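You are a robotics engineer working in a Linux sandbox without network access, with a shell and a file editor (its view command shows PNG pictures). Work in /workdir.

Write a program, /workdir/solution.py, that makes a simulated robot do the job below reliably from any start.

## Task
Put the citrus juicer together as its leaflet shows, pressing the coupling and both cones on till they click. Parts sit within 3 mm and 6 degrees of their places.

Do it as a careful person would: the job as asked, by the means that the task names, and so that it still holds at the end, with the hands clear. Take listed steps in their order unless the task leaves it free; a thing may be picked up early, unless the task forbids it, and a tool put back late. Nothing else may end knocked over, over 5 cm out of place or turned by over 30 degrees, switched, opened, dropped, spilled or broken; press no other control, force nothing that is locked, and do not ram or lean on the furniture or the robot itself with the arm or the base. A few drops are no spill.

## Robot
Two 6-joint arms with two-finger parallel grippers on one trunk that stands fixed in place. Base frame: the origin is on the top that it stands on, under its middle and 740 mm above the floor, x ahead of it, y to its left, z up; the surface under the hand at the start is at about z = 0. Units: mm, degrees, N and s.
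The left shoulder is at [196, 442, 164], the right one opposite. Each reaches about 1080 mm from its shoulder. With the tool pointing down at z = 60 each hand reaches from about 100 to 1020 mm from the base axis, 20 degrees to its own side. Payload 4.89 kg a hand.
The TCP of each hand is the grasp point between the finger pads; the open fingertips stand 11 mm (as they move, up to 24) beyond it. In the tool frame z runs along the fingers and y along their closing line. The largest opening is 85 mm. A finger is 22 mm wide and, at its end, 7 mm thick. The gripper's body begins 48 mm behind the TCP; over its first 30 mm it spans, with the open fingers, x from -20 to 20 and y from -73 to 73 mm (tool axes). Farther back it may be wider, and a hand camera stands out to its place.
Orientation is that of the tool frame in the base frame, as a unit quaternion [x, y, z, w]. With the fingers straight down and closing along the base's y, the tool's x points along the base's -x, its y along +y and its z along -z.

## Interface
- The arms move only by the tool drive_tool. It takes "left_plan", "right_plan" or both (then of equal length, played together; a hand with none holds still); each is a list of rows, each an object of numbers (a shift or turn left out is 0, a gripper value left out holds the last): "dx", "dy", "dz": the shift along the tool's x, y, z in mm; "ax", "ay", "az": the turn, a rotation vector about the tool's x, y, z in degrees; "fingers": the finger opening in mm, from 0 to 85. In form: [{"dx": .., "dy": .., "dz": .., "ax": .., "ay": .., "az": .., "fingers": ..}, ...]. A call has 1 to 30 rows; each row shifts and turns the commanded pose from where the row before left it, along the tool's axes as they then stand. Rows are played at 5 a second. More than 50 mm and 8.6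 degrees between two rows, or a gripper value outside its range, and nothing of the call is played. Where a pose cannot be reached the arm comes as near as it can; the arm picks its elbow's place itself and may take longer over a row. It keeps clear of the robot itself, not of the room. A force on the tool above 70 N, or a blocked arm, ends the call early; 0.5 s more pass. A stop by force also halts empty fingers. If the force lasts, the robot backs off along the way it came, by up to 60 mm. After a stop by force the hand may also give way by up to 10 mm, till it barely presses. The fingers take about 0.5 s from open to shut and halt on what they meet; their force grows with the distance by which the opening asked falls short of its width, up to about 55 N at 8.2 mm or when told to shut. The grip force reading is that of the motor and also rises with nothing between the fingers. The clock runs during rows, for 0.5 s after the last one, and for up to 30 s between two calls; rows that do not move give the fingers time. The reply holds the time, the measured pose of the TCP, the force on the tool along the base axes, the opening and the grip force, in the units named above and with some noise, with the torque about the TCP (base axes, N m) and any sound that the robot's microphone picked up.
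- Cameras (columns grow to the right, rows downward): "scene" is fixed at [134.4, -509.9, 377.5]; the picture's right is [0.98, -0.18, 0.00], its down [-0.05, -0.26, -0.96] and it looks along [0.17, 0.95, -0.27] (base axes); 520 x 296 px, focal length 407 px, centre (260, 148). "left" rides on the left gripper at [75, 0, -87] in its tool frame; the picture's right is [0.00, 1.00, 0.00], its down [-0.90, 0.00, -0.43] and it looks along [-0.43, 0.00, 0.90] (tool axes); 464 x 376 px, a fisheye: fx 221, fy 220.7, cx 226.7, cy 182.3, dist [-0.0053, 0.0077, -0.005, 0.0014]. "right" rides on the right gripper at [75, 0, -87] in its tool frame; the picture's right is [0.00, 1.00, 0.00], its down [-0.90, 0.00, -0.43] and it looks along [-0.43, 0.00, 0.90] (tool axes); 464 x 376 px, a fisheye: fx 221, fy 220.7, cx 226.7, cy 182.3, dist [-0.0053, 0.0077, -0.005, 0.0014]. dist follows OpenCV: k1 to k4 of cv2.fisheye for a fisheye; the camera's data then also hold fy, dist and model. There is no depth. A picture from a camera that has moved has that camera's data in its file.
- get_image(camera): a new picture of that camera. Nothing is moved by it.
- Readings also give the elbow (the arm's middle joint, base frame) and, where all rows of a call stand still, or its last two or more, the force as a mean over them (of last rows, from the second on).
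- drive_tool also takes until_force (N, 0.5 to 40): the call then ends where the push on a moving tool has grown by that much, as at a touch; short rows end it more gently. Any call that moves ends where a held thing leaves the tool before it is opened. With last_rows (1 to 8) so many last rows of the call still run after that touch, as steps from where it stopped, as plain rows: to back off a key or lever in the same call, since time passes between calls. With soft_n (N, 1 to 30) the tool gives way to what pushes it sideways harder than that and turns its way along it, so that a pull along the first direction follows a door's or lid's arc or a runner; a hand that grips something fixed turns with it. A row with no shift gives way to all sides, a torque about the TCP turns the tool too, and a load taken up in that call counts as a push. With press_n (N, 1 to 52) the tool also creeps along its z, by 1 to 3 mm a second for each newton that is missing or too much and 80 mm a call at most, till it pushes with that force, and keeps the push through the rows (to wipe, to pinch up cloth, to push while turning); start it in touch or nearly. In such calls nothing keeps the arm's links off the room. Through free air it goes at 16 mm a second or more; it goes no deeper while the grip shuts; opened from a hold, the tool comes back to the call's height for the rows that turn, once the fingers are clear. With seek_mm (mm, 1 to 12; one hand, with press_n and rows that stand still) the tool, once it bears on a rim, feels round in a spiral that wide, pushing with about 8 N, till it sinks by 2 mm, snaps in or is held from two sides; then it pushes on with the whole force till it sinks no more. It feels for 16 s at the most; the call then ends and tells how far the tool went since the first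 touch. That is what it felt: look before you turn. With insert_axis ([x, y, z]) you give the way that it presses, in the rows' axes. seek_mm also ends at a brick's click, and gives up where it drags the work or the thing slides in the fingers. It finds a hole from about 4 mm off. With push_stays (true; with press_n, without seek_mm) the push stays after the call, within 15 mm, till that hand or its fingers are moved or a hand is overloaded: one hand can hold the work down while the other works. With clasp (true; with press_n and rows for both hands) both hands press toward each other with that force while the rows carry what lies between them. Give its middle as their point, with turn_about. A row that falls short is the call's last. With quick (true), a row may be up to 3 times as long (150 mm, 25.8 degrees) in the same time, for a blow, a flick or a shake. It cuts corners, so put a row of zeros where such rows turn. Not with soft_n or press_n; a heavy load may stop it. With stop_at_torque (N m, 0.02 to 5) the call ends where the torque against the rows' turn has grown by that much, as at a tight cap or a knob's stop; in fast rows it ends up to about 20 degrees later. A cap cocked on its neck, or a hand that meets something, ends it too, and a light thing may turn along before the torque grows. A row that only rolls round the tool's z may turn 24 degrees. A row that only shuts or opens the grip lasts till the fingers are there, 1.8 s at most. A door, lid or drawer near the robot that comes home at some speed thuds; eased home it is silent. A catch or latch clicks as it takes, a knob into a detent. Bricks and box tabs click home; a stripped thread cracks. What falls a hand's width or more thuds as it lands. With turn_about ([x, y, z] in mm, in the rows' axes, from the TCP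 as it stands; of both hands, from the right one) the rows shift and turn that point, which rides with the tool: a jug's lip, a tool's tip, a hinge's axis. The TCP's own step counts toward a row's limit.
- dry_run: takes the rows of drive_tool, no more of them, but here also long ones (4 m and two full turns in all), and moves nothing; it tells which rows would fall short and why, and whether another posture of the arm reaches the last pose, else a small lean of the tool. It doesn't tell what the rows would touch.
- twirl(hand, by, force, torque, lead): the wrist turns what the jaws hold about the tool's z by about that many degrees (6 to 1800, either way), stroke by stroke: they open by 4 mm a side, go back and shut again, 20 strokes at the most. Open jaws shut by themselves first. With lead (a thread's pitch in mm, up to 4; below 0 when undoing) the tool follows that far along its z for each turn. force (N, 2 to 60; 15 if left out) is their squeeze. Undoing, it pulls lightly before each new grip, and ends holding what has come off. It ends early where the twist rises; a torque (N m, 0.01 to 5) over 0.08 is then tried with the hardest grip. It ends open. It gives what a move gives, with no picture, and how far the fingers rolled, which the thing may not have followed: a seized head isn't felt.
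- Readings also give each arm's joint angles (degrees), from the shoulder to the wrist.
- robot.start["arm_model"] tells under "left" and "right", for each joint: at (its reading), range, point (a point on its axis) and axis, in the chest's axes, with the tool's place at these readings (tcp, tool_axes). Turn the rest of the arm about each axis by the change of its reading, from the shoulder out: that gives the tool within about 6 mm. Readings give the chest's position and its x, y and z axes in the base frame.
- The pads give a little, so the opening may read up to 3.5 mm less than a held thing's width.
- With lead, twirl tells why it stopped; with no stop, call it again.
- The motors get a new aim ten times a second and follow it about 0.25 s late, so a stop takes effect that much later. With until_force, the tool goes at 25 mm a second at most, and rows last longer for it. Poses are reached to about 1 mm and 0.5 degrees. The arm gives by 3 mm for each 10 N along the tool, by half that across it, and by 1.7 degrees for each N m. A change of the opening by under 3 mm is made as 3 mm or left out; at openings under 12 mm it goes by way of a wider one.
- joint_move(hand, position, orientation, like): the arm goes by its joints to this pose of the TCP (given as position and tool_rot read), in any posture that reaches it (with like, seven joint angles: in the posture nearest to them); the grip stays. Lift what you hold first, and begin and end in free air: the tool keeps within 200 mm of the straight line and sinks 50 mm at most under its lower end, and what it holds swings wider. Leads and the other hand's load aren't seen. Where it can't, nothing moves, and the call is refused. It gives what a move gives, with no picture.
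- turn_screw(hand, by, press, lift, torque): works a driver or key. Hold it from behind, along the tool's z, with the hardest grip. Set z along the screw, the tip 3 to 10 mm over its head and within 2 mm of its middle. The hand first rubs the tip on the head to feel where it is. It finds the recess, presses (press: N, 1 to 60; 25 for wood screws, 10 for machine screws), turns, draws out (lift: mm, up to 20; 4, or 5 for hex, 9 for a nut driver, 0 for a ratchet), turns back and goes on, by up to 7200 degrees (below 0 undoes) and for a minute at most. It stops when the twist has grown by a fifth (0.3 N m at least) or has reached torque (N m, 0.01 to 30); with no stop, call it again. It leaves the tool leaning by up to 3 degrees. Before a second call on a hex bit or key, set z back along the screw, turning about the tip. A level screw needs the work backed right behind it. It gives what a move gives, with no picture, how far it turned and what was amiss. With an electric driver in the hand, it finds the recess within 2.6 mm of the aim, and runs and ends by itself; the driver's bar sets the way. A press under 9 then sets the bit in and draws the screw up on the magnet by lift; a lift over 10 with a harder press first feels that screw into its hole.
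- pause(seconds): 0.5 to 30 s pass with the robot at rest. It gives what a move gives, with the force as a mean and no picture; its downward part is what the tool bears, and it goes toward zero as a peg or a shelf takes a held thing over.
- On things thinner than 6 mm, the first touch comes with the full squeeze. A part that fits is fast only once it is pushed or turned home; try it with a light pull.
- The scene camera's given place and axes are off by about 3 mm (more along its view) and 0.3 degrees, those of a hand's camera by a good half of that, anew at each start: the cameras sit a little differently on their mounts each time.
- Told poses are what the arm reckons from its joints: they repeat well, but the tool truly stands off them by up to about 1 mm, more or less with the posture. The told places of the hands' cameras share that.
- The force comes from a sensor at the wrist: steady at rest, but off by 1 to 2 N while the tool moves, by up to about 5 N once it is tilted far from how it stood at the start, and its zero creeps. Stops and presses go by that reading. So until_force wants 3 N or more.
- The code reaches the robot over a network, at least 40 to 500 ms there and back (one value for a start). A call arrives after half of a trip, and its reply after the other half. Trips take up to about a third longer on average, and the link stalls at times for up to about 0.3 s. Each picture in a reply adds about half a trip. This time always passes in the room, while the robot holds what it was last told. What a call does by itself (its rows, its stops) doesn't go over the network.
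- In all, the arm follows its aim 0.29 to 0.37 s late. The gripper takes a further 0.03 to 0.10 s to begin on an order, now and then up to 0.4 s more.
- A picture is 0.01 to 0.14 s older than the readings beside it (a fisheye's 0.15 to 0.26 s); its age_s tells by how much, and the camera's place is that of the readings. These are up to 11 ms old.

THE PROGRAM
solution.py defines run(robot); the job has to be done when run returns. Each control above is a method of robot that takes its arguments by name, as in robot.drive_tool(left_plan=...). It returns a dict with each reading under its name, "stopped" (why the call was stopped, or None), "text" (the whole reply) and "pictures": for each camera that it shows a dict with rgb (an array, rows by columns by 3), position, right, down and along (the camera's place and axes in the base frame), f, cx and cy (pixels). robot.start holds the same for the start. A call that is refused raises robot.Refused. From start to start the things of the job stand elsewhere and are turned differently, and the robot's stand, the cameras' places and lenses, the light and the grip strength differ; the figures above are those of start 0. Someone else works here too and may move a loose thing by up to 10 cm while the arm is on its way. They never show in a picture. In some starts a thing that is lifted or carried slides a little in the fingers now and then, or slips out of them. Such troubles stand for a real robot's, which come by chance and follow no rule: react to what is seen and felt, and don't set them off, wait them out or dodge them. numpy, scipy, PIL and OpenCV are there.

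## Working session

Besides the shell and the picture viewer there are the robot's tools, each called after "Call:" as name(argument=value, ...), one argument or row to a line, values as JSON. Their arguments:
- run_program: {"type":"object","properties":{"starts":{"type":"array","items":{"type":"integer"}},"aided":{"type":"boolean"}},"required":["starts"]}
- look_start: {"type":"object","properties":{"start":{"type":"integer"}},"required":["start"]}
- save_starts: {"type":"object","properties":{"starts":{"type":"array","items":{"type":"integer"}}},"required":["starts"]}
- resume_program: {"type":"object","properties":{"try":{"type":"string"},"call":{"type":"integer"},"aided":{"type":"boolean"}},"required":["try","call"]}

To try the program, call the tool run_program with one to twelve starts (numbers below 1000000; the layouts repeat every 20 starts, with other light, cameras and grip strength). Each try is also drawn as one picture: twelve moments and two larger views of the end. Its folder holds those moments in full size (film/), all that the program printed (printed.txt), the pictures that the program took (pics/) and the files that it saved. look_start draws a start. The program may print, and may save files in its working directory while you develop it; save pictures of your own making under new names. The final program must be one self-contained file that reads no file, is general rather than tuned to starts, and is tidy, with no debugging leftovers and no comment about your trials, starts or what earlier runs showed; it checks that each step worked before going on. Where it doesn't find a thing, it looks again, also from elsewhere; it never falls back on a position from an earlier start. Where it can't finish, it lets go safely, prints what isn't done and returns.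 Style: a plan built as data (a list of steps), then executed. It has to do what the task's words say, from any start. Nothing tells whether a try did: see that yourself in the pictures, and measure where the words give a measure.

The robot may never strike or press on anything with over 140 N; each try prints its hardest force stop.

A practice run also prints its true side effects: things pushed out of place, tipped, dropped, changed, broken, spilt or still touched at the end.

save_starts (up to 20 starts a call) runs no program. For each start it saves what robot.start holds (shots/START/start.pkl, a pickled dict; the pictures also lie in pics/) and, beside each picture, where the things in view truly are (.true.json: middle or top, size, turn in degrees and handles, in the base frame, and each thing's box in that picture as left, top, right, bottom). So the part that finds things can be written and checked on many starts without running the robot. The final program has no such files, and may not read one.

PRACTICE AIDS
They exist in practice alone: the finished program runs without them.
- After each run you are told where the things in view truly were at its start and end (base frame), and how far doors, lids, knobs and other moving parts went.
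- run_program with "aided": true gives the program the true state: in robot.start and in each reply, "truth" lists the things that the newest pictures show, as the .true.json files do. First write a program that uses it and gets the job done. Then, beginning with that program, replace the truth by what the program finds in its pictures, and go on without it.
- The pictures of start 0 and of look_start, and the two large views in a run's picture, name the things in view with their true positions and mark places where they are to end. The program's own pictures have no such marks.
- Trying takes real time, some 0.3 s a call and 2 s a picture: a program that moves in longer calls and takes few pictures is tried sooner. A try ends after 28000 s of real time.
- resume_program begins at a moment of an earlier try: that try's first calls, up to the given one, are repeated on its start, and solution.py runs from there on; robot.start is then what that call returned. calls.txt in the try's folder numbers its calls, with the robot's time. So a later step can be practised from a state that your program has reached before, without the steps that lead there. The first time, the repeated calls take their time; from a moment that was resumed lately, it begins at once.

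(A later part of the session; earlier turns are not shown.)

```bash
cd /workdir && cat dev/see.py
```

```text
# Tints: weights of red, green and blue that set a part off from what lies behind it.
LIGHT, DARK = (0.33, 0.33, 0.33), (-0.33, -0.33, -0.33)
ORANGE, BLUE = (0.7, 0.0, -0.7), (-0.7, 0.0, 0.7)
YELLOW, GREEN = (-0.2, 0.8, -0.6), (-0.5, 0.8, -0.3)


class Look(NamedTuple):
    spot: tuple             # colour, radius and height by which the part is spotted from above
    outlines: list          # convex bodies, each with its tint (None where either side may be the lighter one)
    enough: float           # the match of the outlines from which on the part counts as seen
    marks: list = ()        # outlines that tell how it is turned
    facing: tuple = ()      # the side from which the marks show best


# Colours: ranges of hue, saturation and brightness, in shares of the bench's colour.
ANY = (-999, 999)
GREENISH = (75, 135), (0.3, 9), ANY
GLINTING = "bare metal, which has no colour of its own but strong contrasts"
LOOKS = {
    BASKET: Look((None, 60.5, 25.5), [(lathe((62.6, 25.7)), LIGHT), (lathe((59.5, 25.5)), DARK), (lathe((6.8, 7.4)), DARK)], 0.17),
    BASE: Look((None, 52, 67.5), [(lathe((58, 5), (57.2, 54), (54.2, 67.5)), LIGHT), (lathe((54.2, 67.5)), LIGHT),
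                                  (lathe((50.1, 67)), DARK)], 0.21, [(box((-28, 28), (-58,), (24, 38)), DARK)], (0, -1, 0.8)),
    RING: Look((((5, 33), (0.2, 9), ANY), 44, 2), [(lathe((44.7, 0), (44.7, 3)), ORANGE), (lathe((11.2, 1.5)), BLUE)], 0.5,
               [(box((35.5, 41), (-8, 8), (2, 22)), None), (box((36, 41), (-8, 8), (21,)), LIGHT)], (-0.3, 0, 1)),
    LEMON: Look((((38, 64), (0.5, 9), ANY), 27, 14), [(lathe((28, 0), (27.3, 13), (22, 26), (13.6, 38), (2, 46)), YELLOW)], 0.55),
    LIME: Look((GREENISH, 20, 10), [(lathe((21.5, 0), (21.8, 2), (16.2, 18), (10.8, 27), (1.8, 34)), YELLOW)], 0.55),
    COVER: Look((GREENISH, 11, 58), [(lathe((10.5, 49), (10.2, 63.5)), GREEN)], 0.5),
    HOLDER: Look((((22, 58), (0.14, 0.5), (0.5, 9)), 25, 16),
                 [(box((-28, 28), (-22, 22), (0, 18)), ORANGE), (box((-28, 28), (-22, 22), (18,)), None)], 0.4),
    COUPLING: Look(((ANY, (-9, 0.45), (-9, 0.65)), 13, 13), [(lathe((10.6, 0), (10.6, 30)), DARK)], 0.55),
    PITCHER: Look((None, 56.5, 59.5), [(lathe((58.3, 59.5)), LIGHT), (lathe((54.8, 59.5)), DARK), (lathe((48.3, 2.5)), LIGHT),
                                       (lathe((15.2, 39.3)), LIGHT), (lathe((11.7, 39.3)), DARK)], 0.14,
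                  [(box((55, 82), (-3.5, 3.5), (13, 19.5)), LIGHT), (box((55, 91), (-2.5, 2.5), (12, 56)), LIGHT)], (0.3, 0.3, 1)),
    SPINDLE: Look((GLINTING, 20, 7), [(lathe((5, 0), (5.4, 18), (5.4, 40)), LIGHT), (lathe((2.8, 18), (2.8, 54)), LIGHT)], 0.2)}
SOCKET, BORE = [(lathe((5.4, 30)), DARK)], [(lathe((3.7, 30)), DARK)]
PADS = [*((box((-9.6, 10.7), (side * 42.2, side * 44.4), (-27.2, 7.7)), DARK) for side in (-1, 1)),
        *((box((10.7,), (side * 44.4, side * 49.6), (-27.2, 7.7)), None) for side in (-1, 1))]


def outline(eye, points, spacing=2.5):
    """Evenly spaced points along the edge of a convex body as it is seen from the eye."""
    ahead = unit(points.mean(axis=0) - eye)
    rays = points - eye
    flat = rays @ np.linalg.svd([ahead])[2][1:].T / np.maximum(rays @ ahead, 1)[:, None]
    hull = cv2.convexHull((flat * 1000).astype(np.float32), returnPoints=False)[:, 0]
    hull = np.append(hull, hull[0])
    length = np.append(0, np.cumsum(np.linalg.norm(np.diff(flat[hull], axis=0), axis=1))) * np.linalg.norm(points.mean(axis=0) - eye)
    at = np.linspace(0, length[-1], int(np.clip(length[-1] / spacing, 16, 90)), endpoint=False)
    return np.stack([np.interp(at, length, points[hull, axis]) for axis in range(3)], axis=-1)


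def placed(pose, points):
    return pose[0][..., None, :] + points @ np.swapaxes(pose[1], -1, -2)


def finger_bodies(gap):
    tip, half = tip_reach(gap), gap / 2
    sizes = ((12, half - 0.5, half + 8, tip - 40, tip + 1), (14, half + 5, half + 15, tip - 50, tip - 14),
             (19, half, half + 32, tip - 70, tip - 41), (22, 0, 78, -82, -48))
    return [box((-wide, wide), side * np.linspace(inner, outer, 4), (back, front))
            for side in (-1, 1) for wide, inner, outer, back, front in sizes]


class View:
    """A hand camera's picture, the pose that it was taken from, and where in it nothing is in the way."""

    def __init__(self, picture, tool, mount):
        self.rgb = cv2.GaussianBlur(picture["rgb"].astype(np.float32), (0, 0), 0.9)
        self.tool = tool
        self.camera = tool[0] + tool[1] @ mount, np.array([picture[key] for key in ("right", "down", "along")]).T
        self.focal, self.centre = np.array([picture["f"], picture["fy"]]), np.array([picture["cx"], picture["cy"]])
        self.bend = [*picture["dist"][::-1], 1.0]
        rows, columns = np.indices(self.rgb.shape[:2])
        self.shown = (np.hypot(columns - self.centre[0], rows - self.centre[1]) < 1.04 * self.focal[0]).astype(np.uint8)
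        self.shown[[0, 1, -2, -1]] = self.shown[:, [0, 1, -2, -1]] = 0
        self.fields = {}

    def project(self, points):
        local = (points - self.camera[0]) @ self.camera[1]
        off = np.maximum(np.hypot(local[..., 0], local[..., 1]), 1e-9)
        angle = np.arctan2(off, local[..., 2])
        bent = angle * np.polyval(self.bend, np.minimum(angle, 1.3) ** 2)
        return local[..., :2] * (bent / off)[..., None] * self.focal + self.centre

    def sample(self, image, pixels):
        flat = np.asarray(pixels, np.float32).reshape(-1, pixels.shape[-2], 2)
        return cv2.remap(image, flat, None, cv2.INTER_LINEAR).reshape(pixels.shape[:-1] + image.shape[2:])

    def sees(self, points):
        return self.sample(self.shown, self.project(points)) > 0

    def hide(self, points):
        cv2.fillPoly(self.shown, [self.project(outline(self.camera[0], points)).round().astype(np.int32)], 0)

    def hide_balls(self, centres, radii):
        for centre, radius in zip(centres, radii):
            ray = centre - self.camera[0]
            if np.linalg.norm(ray) > radius + 20 and unit(ray) @ self.camera[1][:, 2] > 0:
                self.hide(centre + circle(1.1 * radius, 0, 12)[:, :2] @ np.linalg.svd([ray])[2][1:])

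    def slopes(self, tint):
        """The picture's gradient toward a tint, scaled so that all clear edges are about equally strong."""
        if tint not in self.fields:
            level = np.sqrt(self.rgb + 4) @ np.float32(tint)
            field = np.dstack([cv2.Scharr(level, -1, 1, 0), cv2.Scharr(level, -1, 0, 1)])
            size = np.linalg.norm(field, axis=-1)
            grain = np.percentile(size[self.shown > 0], 35)
            self.fields[tint] = field / (cv2.dilate(size, np.ones((5, 5))) + 3 * grain)[..., None]
        return self.fields[tint]

    def from_above(self, image, xs, ys, height=0.0):
        """The image as it would lie on a level plane, and how much each cell of that plane counts."""
        points = box(xs, ys, [height]).reshape(len(xs), len(ys), 3)
        pixels = self.project(points)
        steep = (self.camera[0][2] - height) / np.linalg.norm(points - self.camera[0], axis=-1)
        return self.sample(image, pixels), np.float32(self.sample(self.shown, pixels) * np.maximum(steep - 0.45, 0))

    def tones(self):
        """The picture in shares of the bench's own colour, which takes the light and the camera's cast out of it."""
        if "tones" not in self.fields:
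            colours, weights = self.from_above(self.rgb, np.arange(120, 500, 10), self.camera[0][1] + np.arange(-400, 400, 10))
            self.fields["tones"] = self.rgb / np.median(colours[weights >= 0.5 * weights.max()] + 1, axis=0)
        return self.fields["tones"]

    def likeness(self, colour):
        """How much each pixel is of a colour (ranges of hue, saturation and brightness), or else of a light line."""
        if colour is GLINTING:
            level = np.log(self.rgb.mean(axis=-1) + 5)
            return 1.7 * np.tanh(10 * np.abs(cv2.GaussianBlur(level, (0, 0), 0.7) - cv2.GaussianBlur(level, (0, 0), 4)))
        if colour is None:
            level = np.sqrt(self.rgb.mean(axis=-1))
            ridge = level - cv2.GaussianBlur(level, (0, 0), 1.5)
            return np.tanh(ridge / (3 * np.median(np.abs(ridge[self.shown > 0]))))
        values = cv2.cvtColor(self.tones(), cv2.COLOR_RGB2HSV)
        low, high = np.float32(colour).T
        return np.clip(0.5 + np.minimum(values - low, high - values) / np.float32([10, 0.08, 0.2]), 0, 1).min(axis=-1)

    def matches(self, looks, pose, moves):
        """How well the outlines lie on edges of the picture after each small move, and how many of their points show."""
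        total, count = np.zeros(len(moves[0])), 0
        for body, tint in looks:
            points = outline((self.camera[0] - pose[0]) @ pose[1], body)
            pixels = self.project(placed(pose, points))
            normals = unit(np.roll(pixels, -1, axis=0) - np.roll(pixels, 1, axis=0))[:, ::-1] * [1, -1]
            normals *= -np.sign(((pixels - pixels.mean(axis=0)) * normals).sum())
            seen = self.sample(self.shown, pixels) > 0
            if seen.any():
                moved = self.project(placed(compose(pose, moves), points[seen]))
                along = (self.sample(self.slopes(tint or LIGHT), moved) * normals[seen]).sum(axis=-1)
                total += (along if tint else 1.3 * np.abs(along) - 0.3).sum(axis=-1)
                count += seen.sum()
        return total, count


STILL = np.zeros((1, 3)), np.eye(3)[None]


def match(views, looks, pose, moves=STILL):
    totals, counts = zip(*(view.matches(looks, pose, moves) for view in views))
    return sum(totals) / (sum(counts) + 5)


def fit(views, looks, pose, spans, pivot=np.zeros(3)):
    """Shifts and turns a pose within the spans (rows of a shift and a turn in its own axes) till its outlines match."""
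    spans = np.array(spans, float)
    nearest = min(np.linalg.norm(view.camera[0] - pose[0]) / view.focal[0] for view in views)
    size = max(np.linalg.norm(body - pivot, axis=1).max() for body, _ in looks)
    reach = np.linalg.norm(spans[:, :3], axis=1) + size * np.radians(np.linalg.norm(spans[:, 3:], axis=1))
    counts = np.ceil(reach / (1.5 * nearest)).astype(int)
    for _ in range(4):
        steps = box(*(np.linspace(-1, 1, 2 * count + 1) for count in counts)) @ spans
        turns = turn(steps[:, 3:])
        moves = steps[:, :3] + pivot - turns @ pivot, turns
        scores = match(views, looks, pose, moves)
        pose = compose(pose, pick_out(moves, scores.argmax()))
        spans, counts = 1.1 * spans / counts[:, None], np.full(len(spans), 2)
    return pose, scores.max()


CELL = 3.0


def mosaic(views, image_of, xs, ys, height=0.0):
    flat = [view.from_above(image_of(view), xs, ys, height) for view in views]
    return sum(cue * weight for cue, weight in flat) / (sum(weight for _, weight in flat) + 0.02)


def sightings(views, spot, xs, ys, level):
    """The likely places of a spot (colour, radius, height) above a level: a disc of the colour, or a ring of edges."""
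    colour, radius, height = spot
    offsets = CELL * np.arange(-int(radius / CELL) - 6, int(radius / CELL) + 7)
    distance = np.hypot(offsets, offsets[:, None])
    inside = np.abs(distance - radius) < 2 if colour is None else distance < radius
    around = np.abs(distance - radius - (7 if colour is None else 11)) < 4
    cue = mosaic(views, lambda view: view.likeness(colour), xs, ys, level + height)
    score = cv2.filter2D(cue, -1, inside / inside.sum() - around / around.sum())
    peaks = np.argwhere(score >= np.maximum(cv2.dilate(score, np.ones((15, 15))), 0.35))
    return sorted(((score[i, j], np.array([xs[i], ys[j], level + 1])) for i, j in peaks), key=lambda entry: -entry[0])


def bench_edge(views):
    """Where the dark joint between the bench and the wall on the left runs, if it shows."""
    xs, ys = np.arange(130, 560, CELL), np.arange(400, 1300, CELL)
    total, count = np.zeros((2, len(ys)))
    for view in views:
        light, weight = view.from_above(view.tones().mean(axis=-1), xs, ys)
        weight = cv2.erode(weight, np.ones((1, 11)))
        dip = np.minimum(np.roll(light, 4, axis=1), np.roll(light, -4, axis=1)) - light
        total += (weight * np.clip(dip / 0.06, -1, 1)).sum(axis=0)
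        count += weight.sum(axis=0)
    score = total / (count + 3)
    return ys[score.argmax()], score.max()


def leaflet_place(views, edge):
    """The front edge and the middle of the white leaflet that stands behind the parts."""
    xs, ys = np.arange(420, 640, CELL), np.arange(edge - 800, edge, CELL)
    light = mosaic(views, lambda view: view.tones().min(axis=-1), xs, ys)
    step = np.clip(np.roll(light, -2, axis=0) - np.roll(light, 2, axis=0), 0, 0.3) / 0.3
    step = cv2.dilate(step, np.ones((3, 1)))[3:-3]
    along = np.abs(CELL * np.arange(-85, 86))
    score = ndimage.correlate1d(step, np.where(along < 210, 1.0, -1.0) / (420 / CELL), axis=1, mode="constant")
    i, j = np.unravel_index(score.argmax(), score.shape)
    return xs[i + 3], ys[j], score[i, j]


YAWS = np.arange(0, 360, 2.0)


def bearings(view, marks, position):
    """For each yaw, how well an upright part's marks match, and how many of their points show."""
    moves = np.zeros((5, 3)), turn(YAWS[:5, None] * UP) @ rz(-YAWS[2])
    result = np.zeros((2, len(YAWS)))
    for first in range(0, len(YAWS), 5):
        result[0, first:first + 5], result[1, first:first + 5] = view.matches(marks, (position, rz(YAWS[first + 2])), moves)
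    return result


def lettering(view, position):
    """The same for the dark brand name on the band round the motor base."""
    band = np.stack([circle(57.8, height, len(YAWS)) for height in range(16, 47)]) @ rz(90)
    rays = view.camera[0] - position - band[15]
    sharpness = (unit(rays) * unit(band[15] * [1, 1, 0])).sum(axis=-1) * view.focal[0] / np.linalg.norm(rays, axis=-1)
    weight = view.sees(position + band[6:-6]).all(axis=0) * np.clip(4 * sharpness - 1, 0, 1)
    light = view.sample(view.rgb, view.project(position + band)).mean(axis=-1) + 1
    dark = np.clip((1 - light / ndimage.grey_closing(light, (11, 1)))[11:20].max(axis=0) / 0.13, 0, 1)
    return 55 * ndimage.uniform_filter1d([weight * (2 * dark - 1), weight], 29, mode="wrap")


def socket_turn(view, pose):
    """By how much the coupling's hexagon socket is turned against the pose."""
    light = view.sample(view.rgb, view.project(placed(pose, circle(5.2, 30, 60)))).mean(axis=-1)
    return -np.angle(np.fft.rfft(light)[6], deg=True) / 6
```

```bash
cd /workdir && cat dev/eyes.py
```

```text
STATIONS = (("right", -280), ("right", -100), *(("left", y) for y in (80, 250, 420, 590, 760, 880)))


def body_of(part, pose):
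    return placed(pose, np.vstack([body for body, _ in LOOKS[part].outlines]))


def refine(part, views, pose, shift, swing):
    """The part's pose on its level that fits the views best, and its match."""
    spans = np.column_stack([shift * pose[1][:2], np.zeros((2, 3))])
    if part is HOLDER or is_lying(pose):
        spans = np.vstack([spans, [0, 0, 0, *(swing * pose[1][2])]])
    return fit(views, LOOKS[part].outlines, pose, spans, part.height / 2 * UP)


def guesses(part, x, y, level, may_lie):
    upright = {HOLDER: (0, 60, 120), SPINDLE: ()}.get(part, (0,))
    fallen = range(0, 180 if part is COUPLING else 360, 60) if may_lie and not level else ()
    return [*(standing(x, y, yaw, level) for yaw in upright), *(lying(part, x, y, yaw) for yaw in fallen)]


class Eyes(Planner):
    def __init__(self, robot):
        super().__init__(robot)
        self.held = None
        self.latest, self.mounts = {}, {}
        self.clues = {}
        self.oriented = set()
        self.may_lie = {COUPLING, SPINDLE}

    def calibrate(self, hand, picture, tool):
        """Finds where the camera truly sits on the gripper from how the open fingers show in its picture."""
        told = (picture["position"] - tool[0]) @ tool[1]
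        pads, score = fit([View(picture, tool, told)], PADS, tool, np.eye(3, 6) * 7)
        self.mounts[hand] = told - (score > 0.45) * (pads[0] - tool[0]) @ tool[1]

    def viewfinder(self, hand):
        """The hand's latest view, less what its fingers and its load hide."""
        view = View(*self.latest[hand], self.mounts[hand])
        for body in finger_bodies(self.gap(hand)):
            view.hide(placed(view.tool, body))
        if self.held and self.held.hand == hand and self.held.part is not PITCHER:
            pose = compose(view.tool, inverse(self.held.grasp.tools))
            view.hide(1.06 * (body_of(self.held.part, pose) - pose[0]) + pose[0])
        return view

    def look(self, hand):
        self.settle(hand)
        self.latest[hand] = self.listen(self.robot.get_image(camera=hand))["pictures"][hand], self.pose(hand)
        if hand not in self.mounts:
            self.calibrate(hand, *self.latest[hand])
        view = self.viewfinder(hand)
        centres, radii = joined([*self.shape(hand)[:5], *self.shape(self.other(hand)), (MAST[None, :, :3], MAST[:, 3])])
        view.hide_balls(centres[0], radii)
        return view

    def vantages(self, hand, points, toward, distances, axes, count=3000):
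        """Tool poses from which the hand's camera sees the points from about that side, each with a price."""
        middle, ways = points.mean(axis=0), unit(toward + self.random.normal(0, 0.3, (count, 3)))
        distance = self.random.uniform(*distances, count)
        if axes is None:
            spin, lean = self.random.uniform((0, -45), (360, 45), (count, 2)).T
            axes = turn(spin[:, None] * UP) @ turn(lean[:, None] * [0, 1, 0]) @ DOWN
        axes = np.broadcast_to(axes, (count, 3, 3))
        tools = middle + distance[:, None] * ways - axes @ self.mounts[hand], axes
        view = self.viewfinder(hand)
        in_view = placed(view.tool, (points[::len(points) // 24 + 1] - tools[0][:, None]) @ axes)
        aside = np.linalg.norm(view.project(in_view.mean(axis=1)) - view.centre, axis=-1)
        shown = view.sees(in_view).mean(axis=-1)
        joints = self.arms[hand].joints(*tools)
        prices = (30 * (1 - shown) + aside / 60 + distance / 25 + np.degrees(np.arccos(np.minimum(ways @ toward, 1))) / 4
                  + np.abs(joints - self.joints(hand)) @ [1, 1, 1, 0.5, 0.5, 0.3] / 50)
        fair = np.flatnonzero((shown > 0.6) & np.isfinite(prices) & self.open_to(hand, joints))
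        sightlines = middle + np.linspace(25, 150, 12)[:, None] * ways[fair, None]
        clear, height = self.margins(hand, joints[fair], self.gap(hand), self.loads[hand], partner=False)
        open_view = self.room.from_things(sightlines, 0, self.room.things_at(middle)) > 0
        fair = fair[(clear > 8) & (height > HEADROOM - 20) & open_view]
        return [(prices[i], hand, pick_out(tools, i)) for i in fair]

    def inspect(self, points, toward, distances, hands=HANDS, axes=None):
        """A view of the points from about that side, or None where no hand gets there."""
        options = [option for hand in hands if hand in self.mounts for option in self.vantages(hand, points, unit(toward), distances, axes)]
        for _, hand, tool in sorted(options, key=lambda option: option[0])[:4]:
            if self.travel(hand, tool):
                return self.look(hand)
        return None

    def survey(self):
        """Looks along the bench for the wall, the leaflet and the parts."""
        for hand in HANDS:
            self.line(hand, (np.maximum(self.pose(hand)[0], [-np.inf, -np.inf, 340]), DOWN), fingers=85)
        self.room.wall = max(self.room.wall, self.pose("left")[0][1] + 130)
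        views = []
        for hand, y in STATIONS:
            station = np.array([370.0, y, 330]), ry(12) @ DOWN
            if self.slack(hand, self.arms[hand].joints(*station), 85, partner=False)[0] >= 0 and self.travel(hand, station):
                views.append(self.look(hand))
                edge, score = bench_edge(views)
                self.room.wall = edge + 10 if score > 0.3 else max(self.room.wall, y + 330)
        front, middle, score = leaflet_place(views, self.room.wall - 10)
        if score < 0.5:
            raise Trouble("the leaflet isn't to be seen")
        self.room.leaflet, self.room.right_end = (front, middle), self.room.wall - 960
        for part in [part for part in LOOKS if part is not SPINDLE and not self.find(part, views)]:
            self.search(part, np.array([350, middle, 0]))

    def take_note(self, part, pose):
        """Notes a measured pose; what stands in or on the part goes with it."""
        if part in self.fitted and part in self.where and np.linalg.norm(pose[0] - self.where[part][0]) > 6:
            for other in self.fitted:
                if other is not part:
                    self.note(other, (np.append(pose[0][:2], other.seat), self.where[other][1]))
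                self.forget_turn(other)
        self.note(part, pose)
        if part is HOLDER:
            self.note(SPINDLE, raised(pose, HOLDER_FLOOR))

    def forget_turn(self, part):
        self.oriented.discard(part)
        self.clues.pop(part, None)

    def track(self, part, view):
        """Measures the part near its noted place; tells whether it is there."""
        pose, score = refine(part, [view], self.where[part], 8, 12)
        if score > LOOKS[part].enough:
            if unit(view.camera[0] - raised(pose, part.height)[0])[2] > 0.6:
                self.take_note(part, pose)
            self.weigh(part, [view], pose[0])
        return score > LOOKS[part].enough

    def witnesses(self, part, place, views):
        """The nearest views that would show the part at the place, if it could be there at all."""
        others = self.fitted if part in self.fitted else (part, SPINDLE)
        margin, steep = (6, 0.7) if part is SPINDLE else (-4, 0)

        def shows(view):
            sightline = np.vstack([place, np.linspace(place + LOOKS[part].spot[2] * UP, view.camera[0], 40)])[None]
            return (view.sees(place[None])[0] and unit(view.camera[0] - place)[2] > steep
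                    and min(self.room.from_things(sightline, margin, others), self.room.from_fixtures(sightline, margin)) > 0)

        if any(math.dist(foot[:2], place[:2]) < 110 for foot in (UP, *(arm.root for arm in self.arms.values()))):
            return []
        return sorted(filter(shows, views), key=lambda view: math.dist(view.camera[0], place))[:3]

    def find(self, part, views):
        """Seeks the part all over the views; tells whether it was found."""
        level = part.seat if part in self.fitted else 0.0
        xs, ys = np.arange(40, 625, CELL), np.arange(self.room.wall - 945, self.room.wall - 20, CELL)
        leads = [(strength, place, near) for strength, place in sightings(views, LOOKS[part].spot, xs, ys, level)
                 if (near := self.witnesses(part, place, views))]
        found = []
        for strength, place, near in leads[:5]:
            fits = [refine(part, near, guess, 8, 35) for guess in guesses(part, *place[:2], level, part in self.may_lie)]
            found += [(score + 0.2 * strength, pose, near) for pose, score in fits if score > LOOKS[part].enough]
        if found:
            _, pose, near = max(found, key=lambda entry: entry[0])
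            self.forget_turn(part)
            self.take_note(part, pose)
            self.weigh(part, near, pose[0])
        return bool(found)

    def search(self, part, near):
        """Looks for a part that has gone astray, from near where it was lost outward."""
        places = box((230, 430), np.arange(self.room.wall - 150, self.room.right_end + 50, -170), [0])
        for place in [near * [1, 1, 0], *sorted(places, key=lambda place: np.linalg.norm(place - near))]:
            view = self.inspect(place + circle(80, 0), UP, (250, 340))
            if view and self.find(part, [view]) and (not self.needs_examining(part) or self.examine(part)):
                return
        raise Trouble(f"the {part.name} isn't to be seen")

    def needs_examining(self, part):
        return part in self.may_lie - {COUPLING} and self.stand_in(part) is part and self.where[part][0][2] < COUPLING.seat

    def examine(self, part):
        """Looks at a fallen part from three sides to see how it has come to rest; tells whether it is there."""
        around = middle_of(part, self.where[part]) + circle(30, 0)
        views = [view for side in (0, 120, 240) if (view := self.inspect(around, UP + 0.45 * rz(side)[:, 0], (140, 200)))]
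        found = len(views) > 1 and self.find(part, views)
        if found and (is_lying(self.where[part]) or not LOOKS[part].marks):
            self.oriented.add(part)
        return found

    def stand_in(self, part):
        """The bright spindle hardly shows when it stands, so it is measured by what it stands in."""
        if part is not SPINDLE or is_lying(self.where[part]):
            return part
        return HOLDER if self.where[part][0][2] < HOLDER.height else BASE

    def sight(self, part, hands=HANDS, axes=None):
        """Measures the part from above its noted place; returns the view that showed it."""
        for _ in range(3):
            view = self.inspect(body_of(part, self.where[part]), UP, (170, 290), hands, axes)
            if view and (self.track(part, view) or self.find(part, [view])):
                return view
        return None

    def locate(self, hand, part):
        """Measures the part from where the hand stands; where it isn't to be seen, it is sought."""
        part = self.stand_in(part)
        view = self.look(hand)
        if not self.track(part, view) and not self.find(part, [view]):
            self.search(part, self.where[part][0])

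    def weigh(self, part, views, position):
        """Adds what the views show of the part's turn to the earlier clues."""
        if not LOOKS[part].marks or is_lying(self.where[part]) or part is BASE and part in self.oriented:
            return
        news = sum(lettering(view, position) if part is BASE else bearings(view, LOOKS[part].marks, position) for view in views)
        total, count = self.clues[part] = news + 0.7 * self.clues.get(part, 0)
        score = total / (count + 20)
        best = score.argmax()
        rivals = score[np.abs(wrap(YAWS - YAWS[best])) > (70 if part is BASE else 14)]
        sure = score[best] - rivals.max(initial=0) > 0.08 and count[best] > 30
        if sure or part not in self.oriented:
            self.note(part, (self.where[part][0], rz(YAWS[best])))
        if sure:
            self.oriented.add(part)

    def orient(self, part):
        """Looks at the part from more sides till it is known how it is turned."""
        if part not in self.oriented and self.needs_examining(part) and not self.examine(part):
            self.search(part, self.where[part][0])
        tried = np.zeros(len(YAWS))
        for attempt in range(7):
            if part in self.oriented:
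                break
            if part is COUPLING:
                self.read_coupling(attempt)
            elif LOOKS[part].marks:
                total, count = self.clues.get(part, np.zeros((2, len(YAWS))))
                hope = (total - 0.15 * count) / (count + 20) - tried
                pose = self.where[part][0], rz(YAWS[(hope + ndimage.uniform_filter1d(hope, 45, mode="wrap") / 10).argmax()])
                tried += 0.1 * (np.abs(wrap(YAWS - yaw_of(pose))) < 30)
                view = self.inspect(placed(pose, LOOKS[part].marks[0][0]), pose[1] @ LOOKS[part].facing, (170, 280))
                if view and not self.track(part, view) and not self.sight(part):
                    self.search(part, pose[0])
        self.oriented.add(part)

    def read_coupling(self, attempt):
        """Looks into an end of the coupling to tell the hexagon socket from the round bore."""
        pose = self.where[COUPLING]
        if pose[1][2, 2] < -0.5 or is_lying(pose) and attempt % 2:
            pose = compose(pose, end_for_end(COUPLING))
        view = self.inspect(placed(pose, circle(12, 30)), pose[1][:, 2] + 0.6 * UP, (135, 210))
        if view is None:
            return
        seen, score = fit([view], LOOKS[COUPLING].outlines, pose, np.eye(2, 6) * 5)
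        (socket, wide), (_, narrow) = (fit([view], hole, seen, np.eye(2, 6) * 1.5) for hole in (SOCKET, BORE))
        if score < 0.4:
            if not self.sight(COUPLING):
                self.search(COUPLING, pose[0])
        elif abs(wide - narrow) > 0.08:
            pose = pose if is_lying(pose) else (pose[0], pose[1] @ rz(socket_turn(view, socket)))
            self.note(COUPLING, pose if wide > narrow or COUPLING in self.fitted else compose(pose, end_for_end(COUPLING)))
            self.oriented.add(COUPLING)
```

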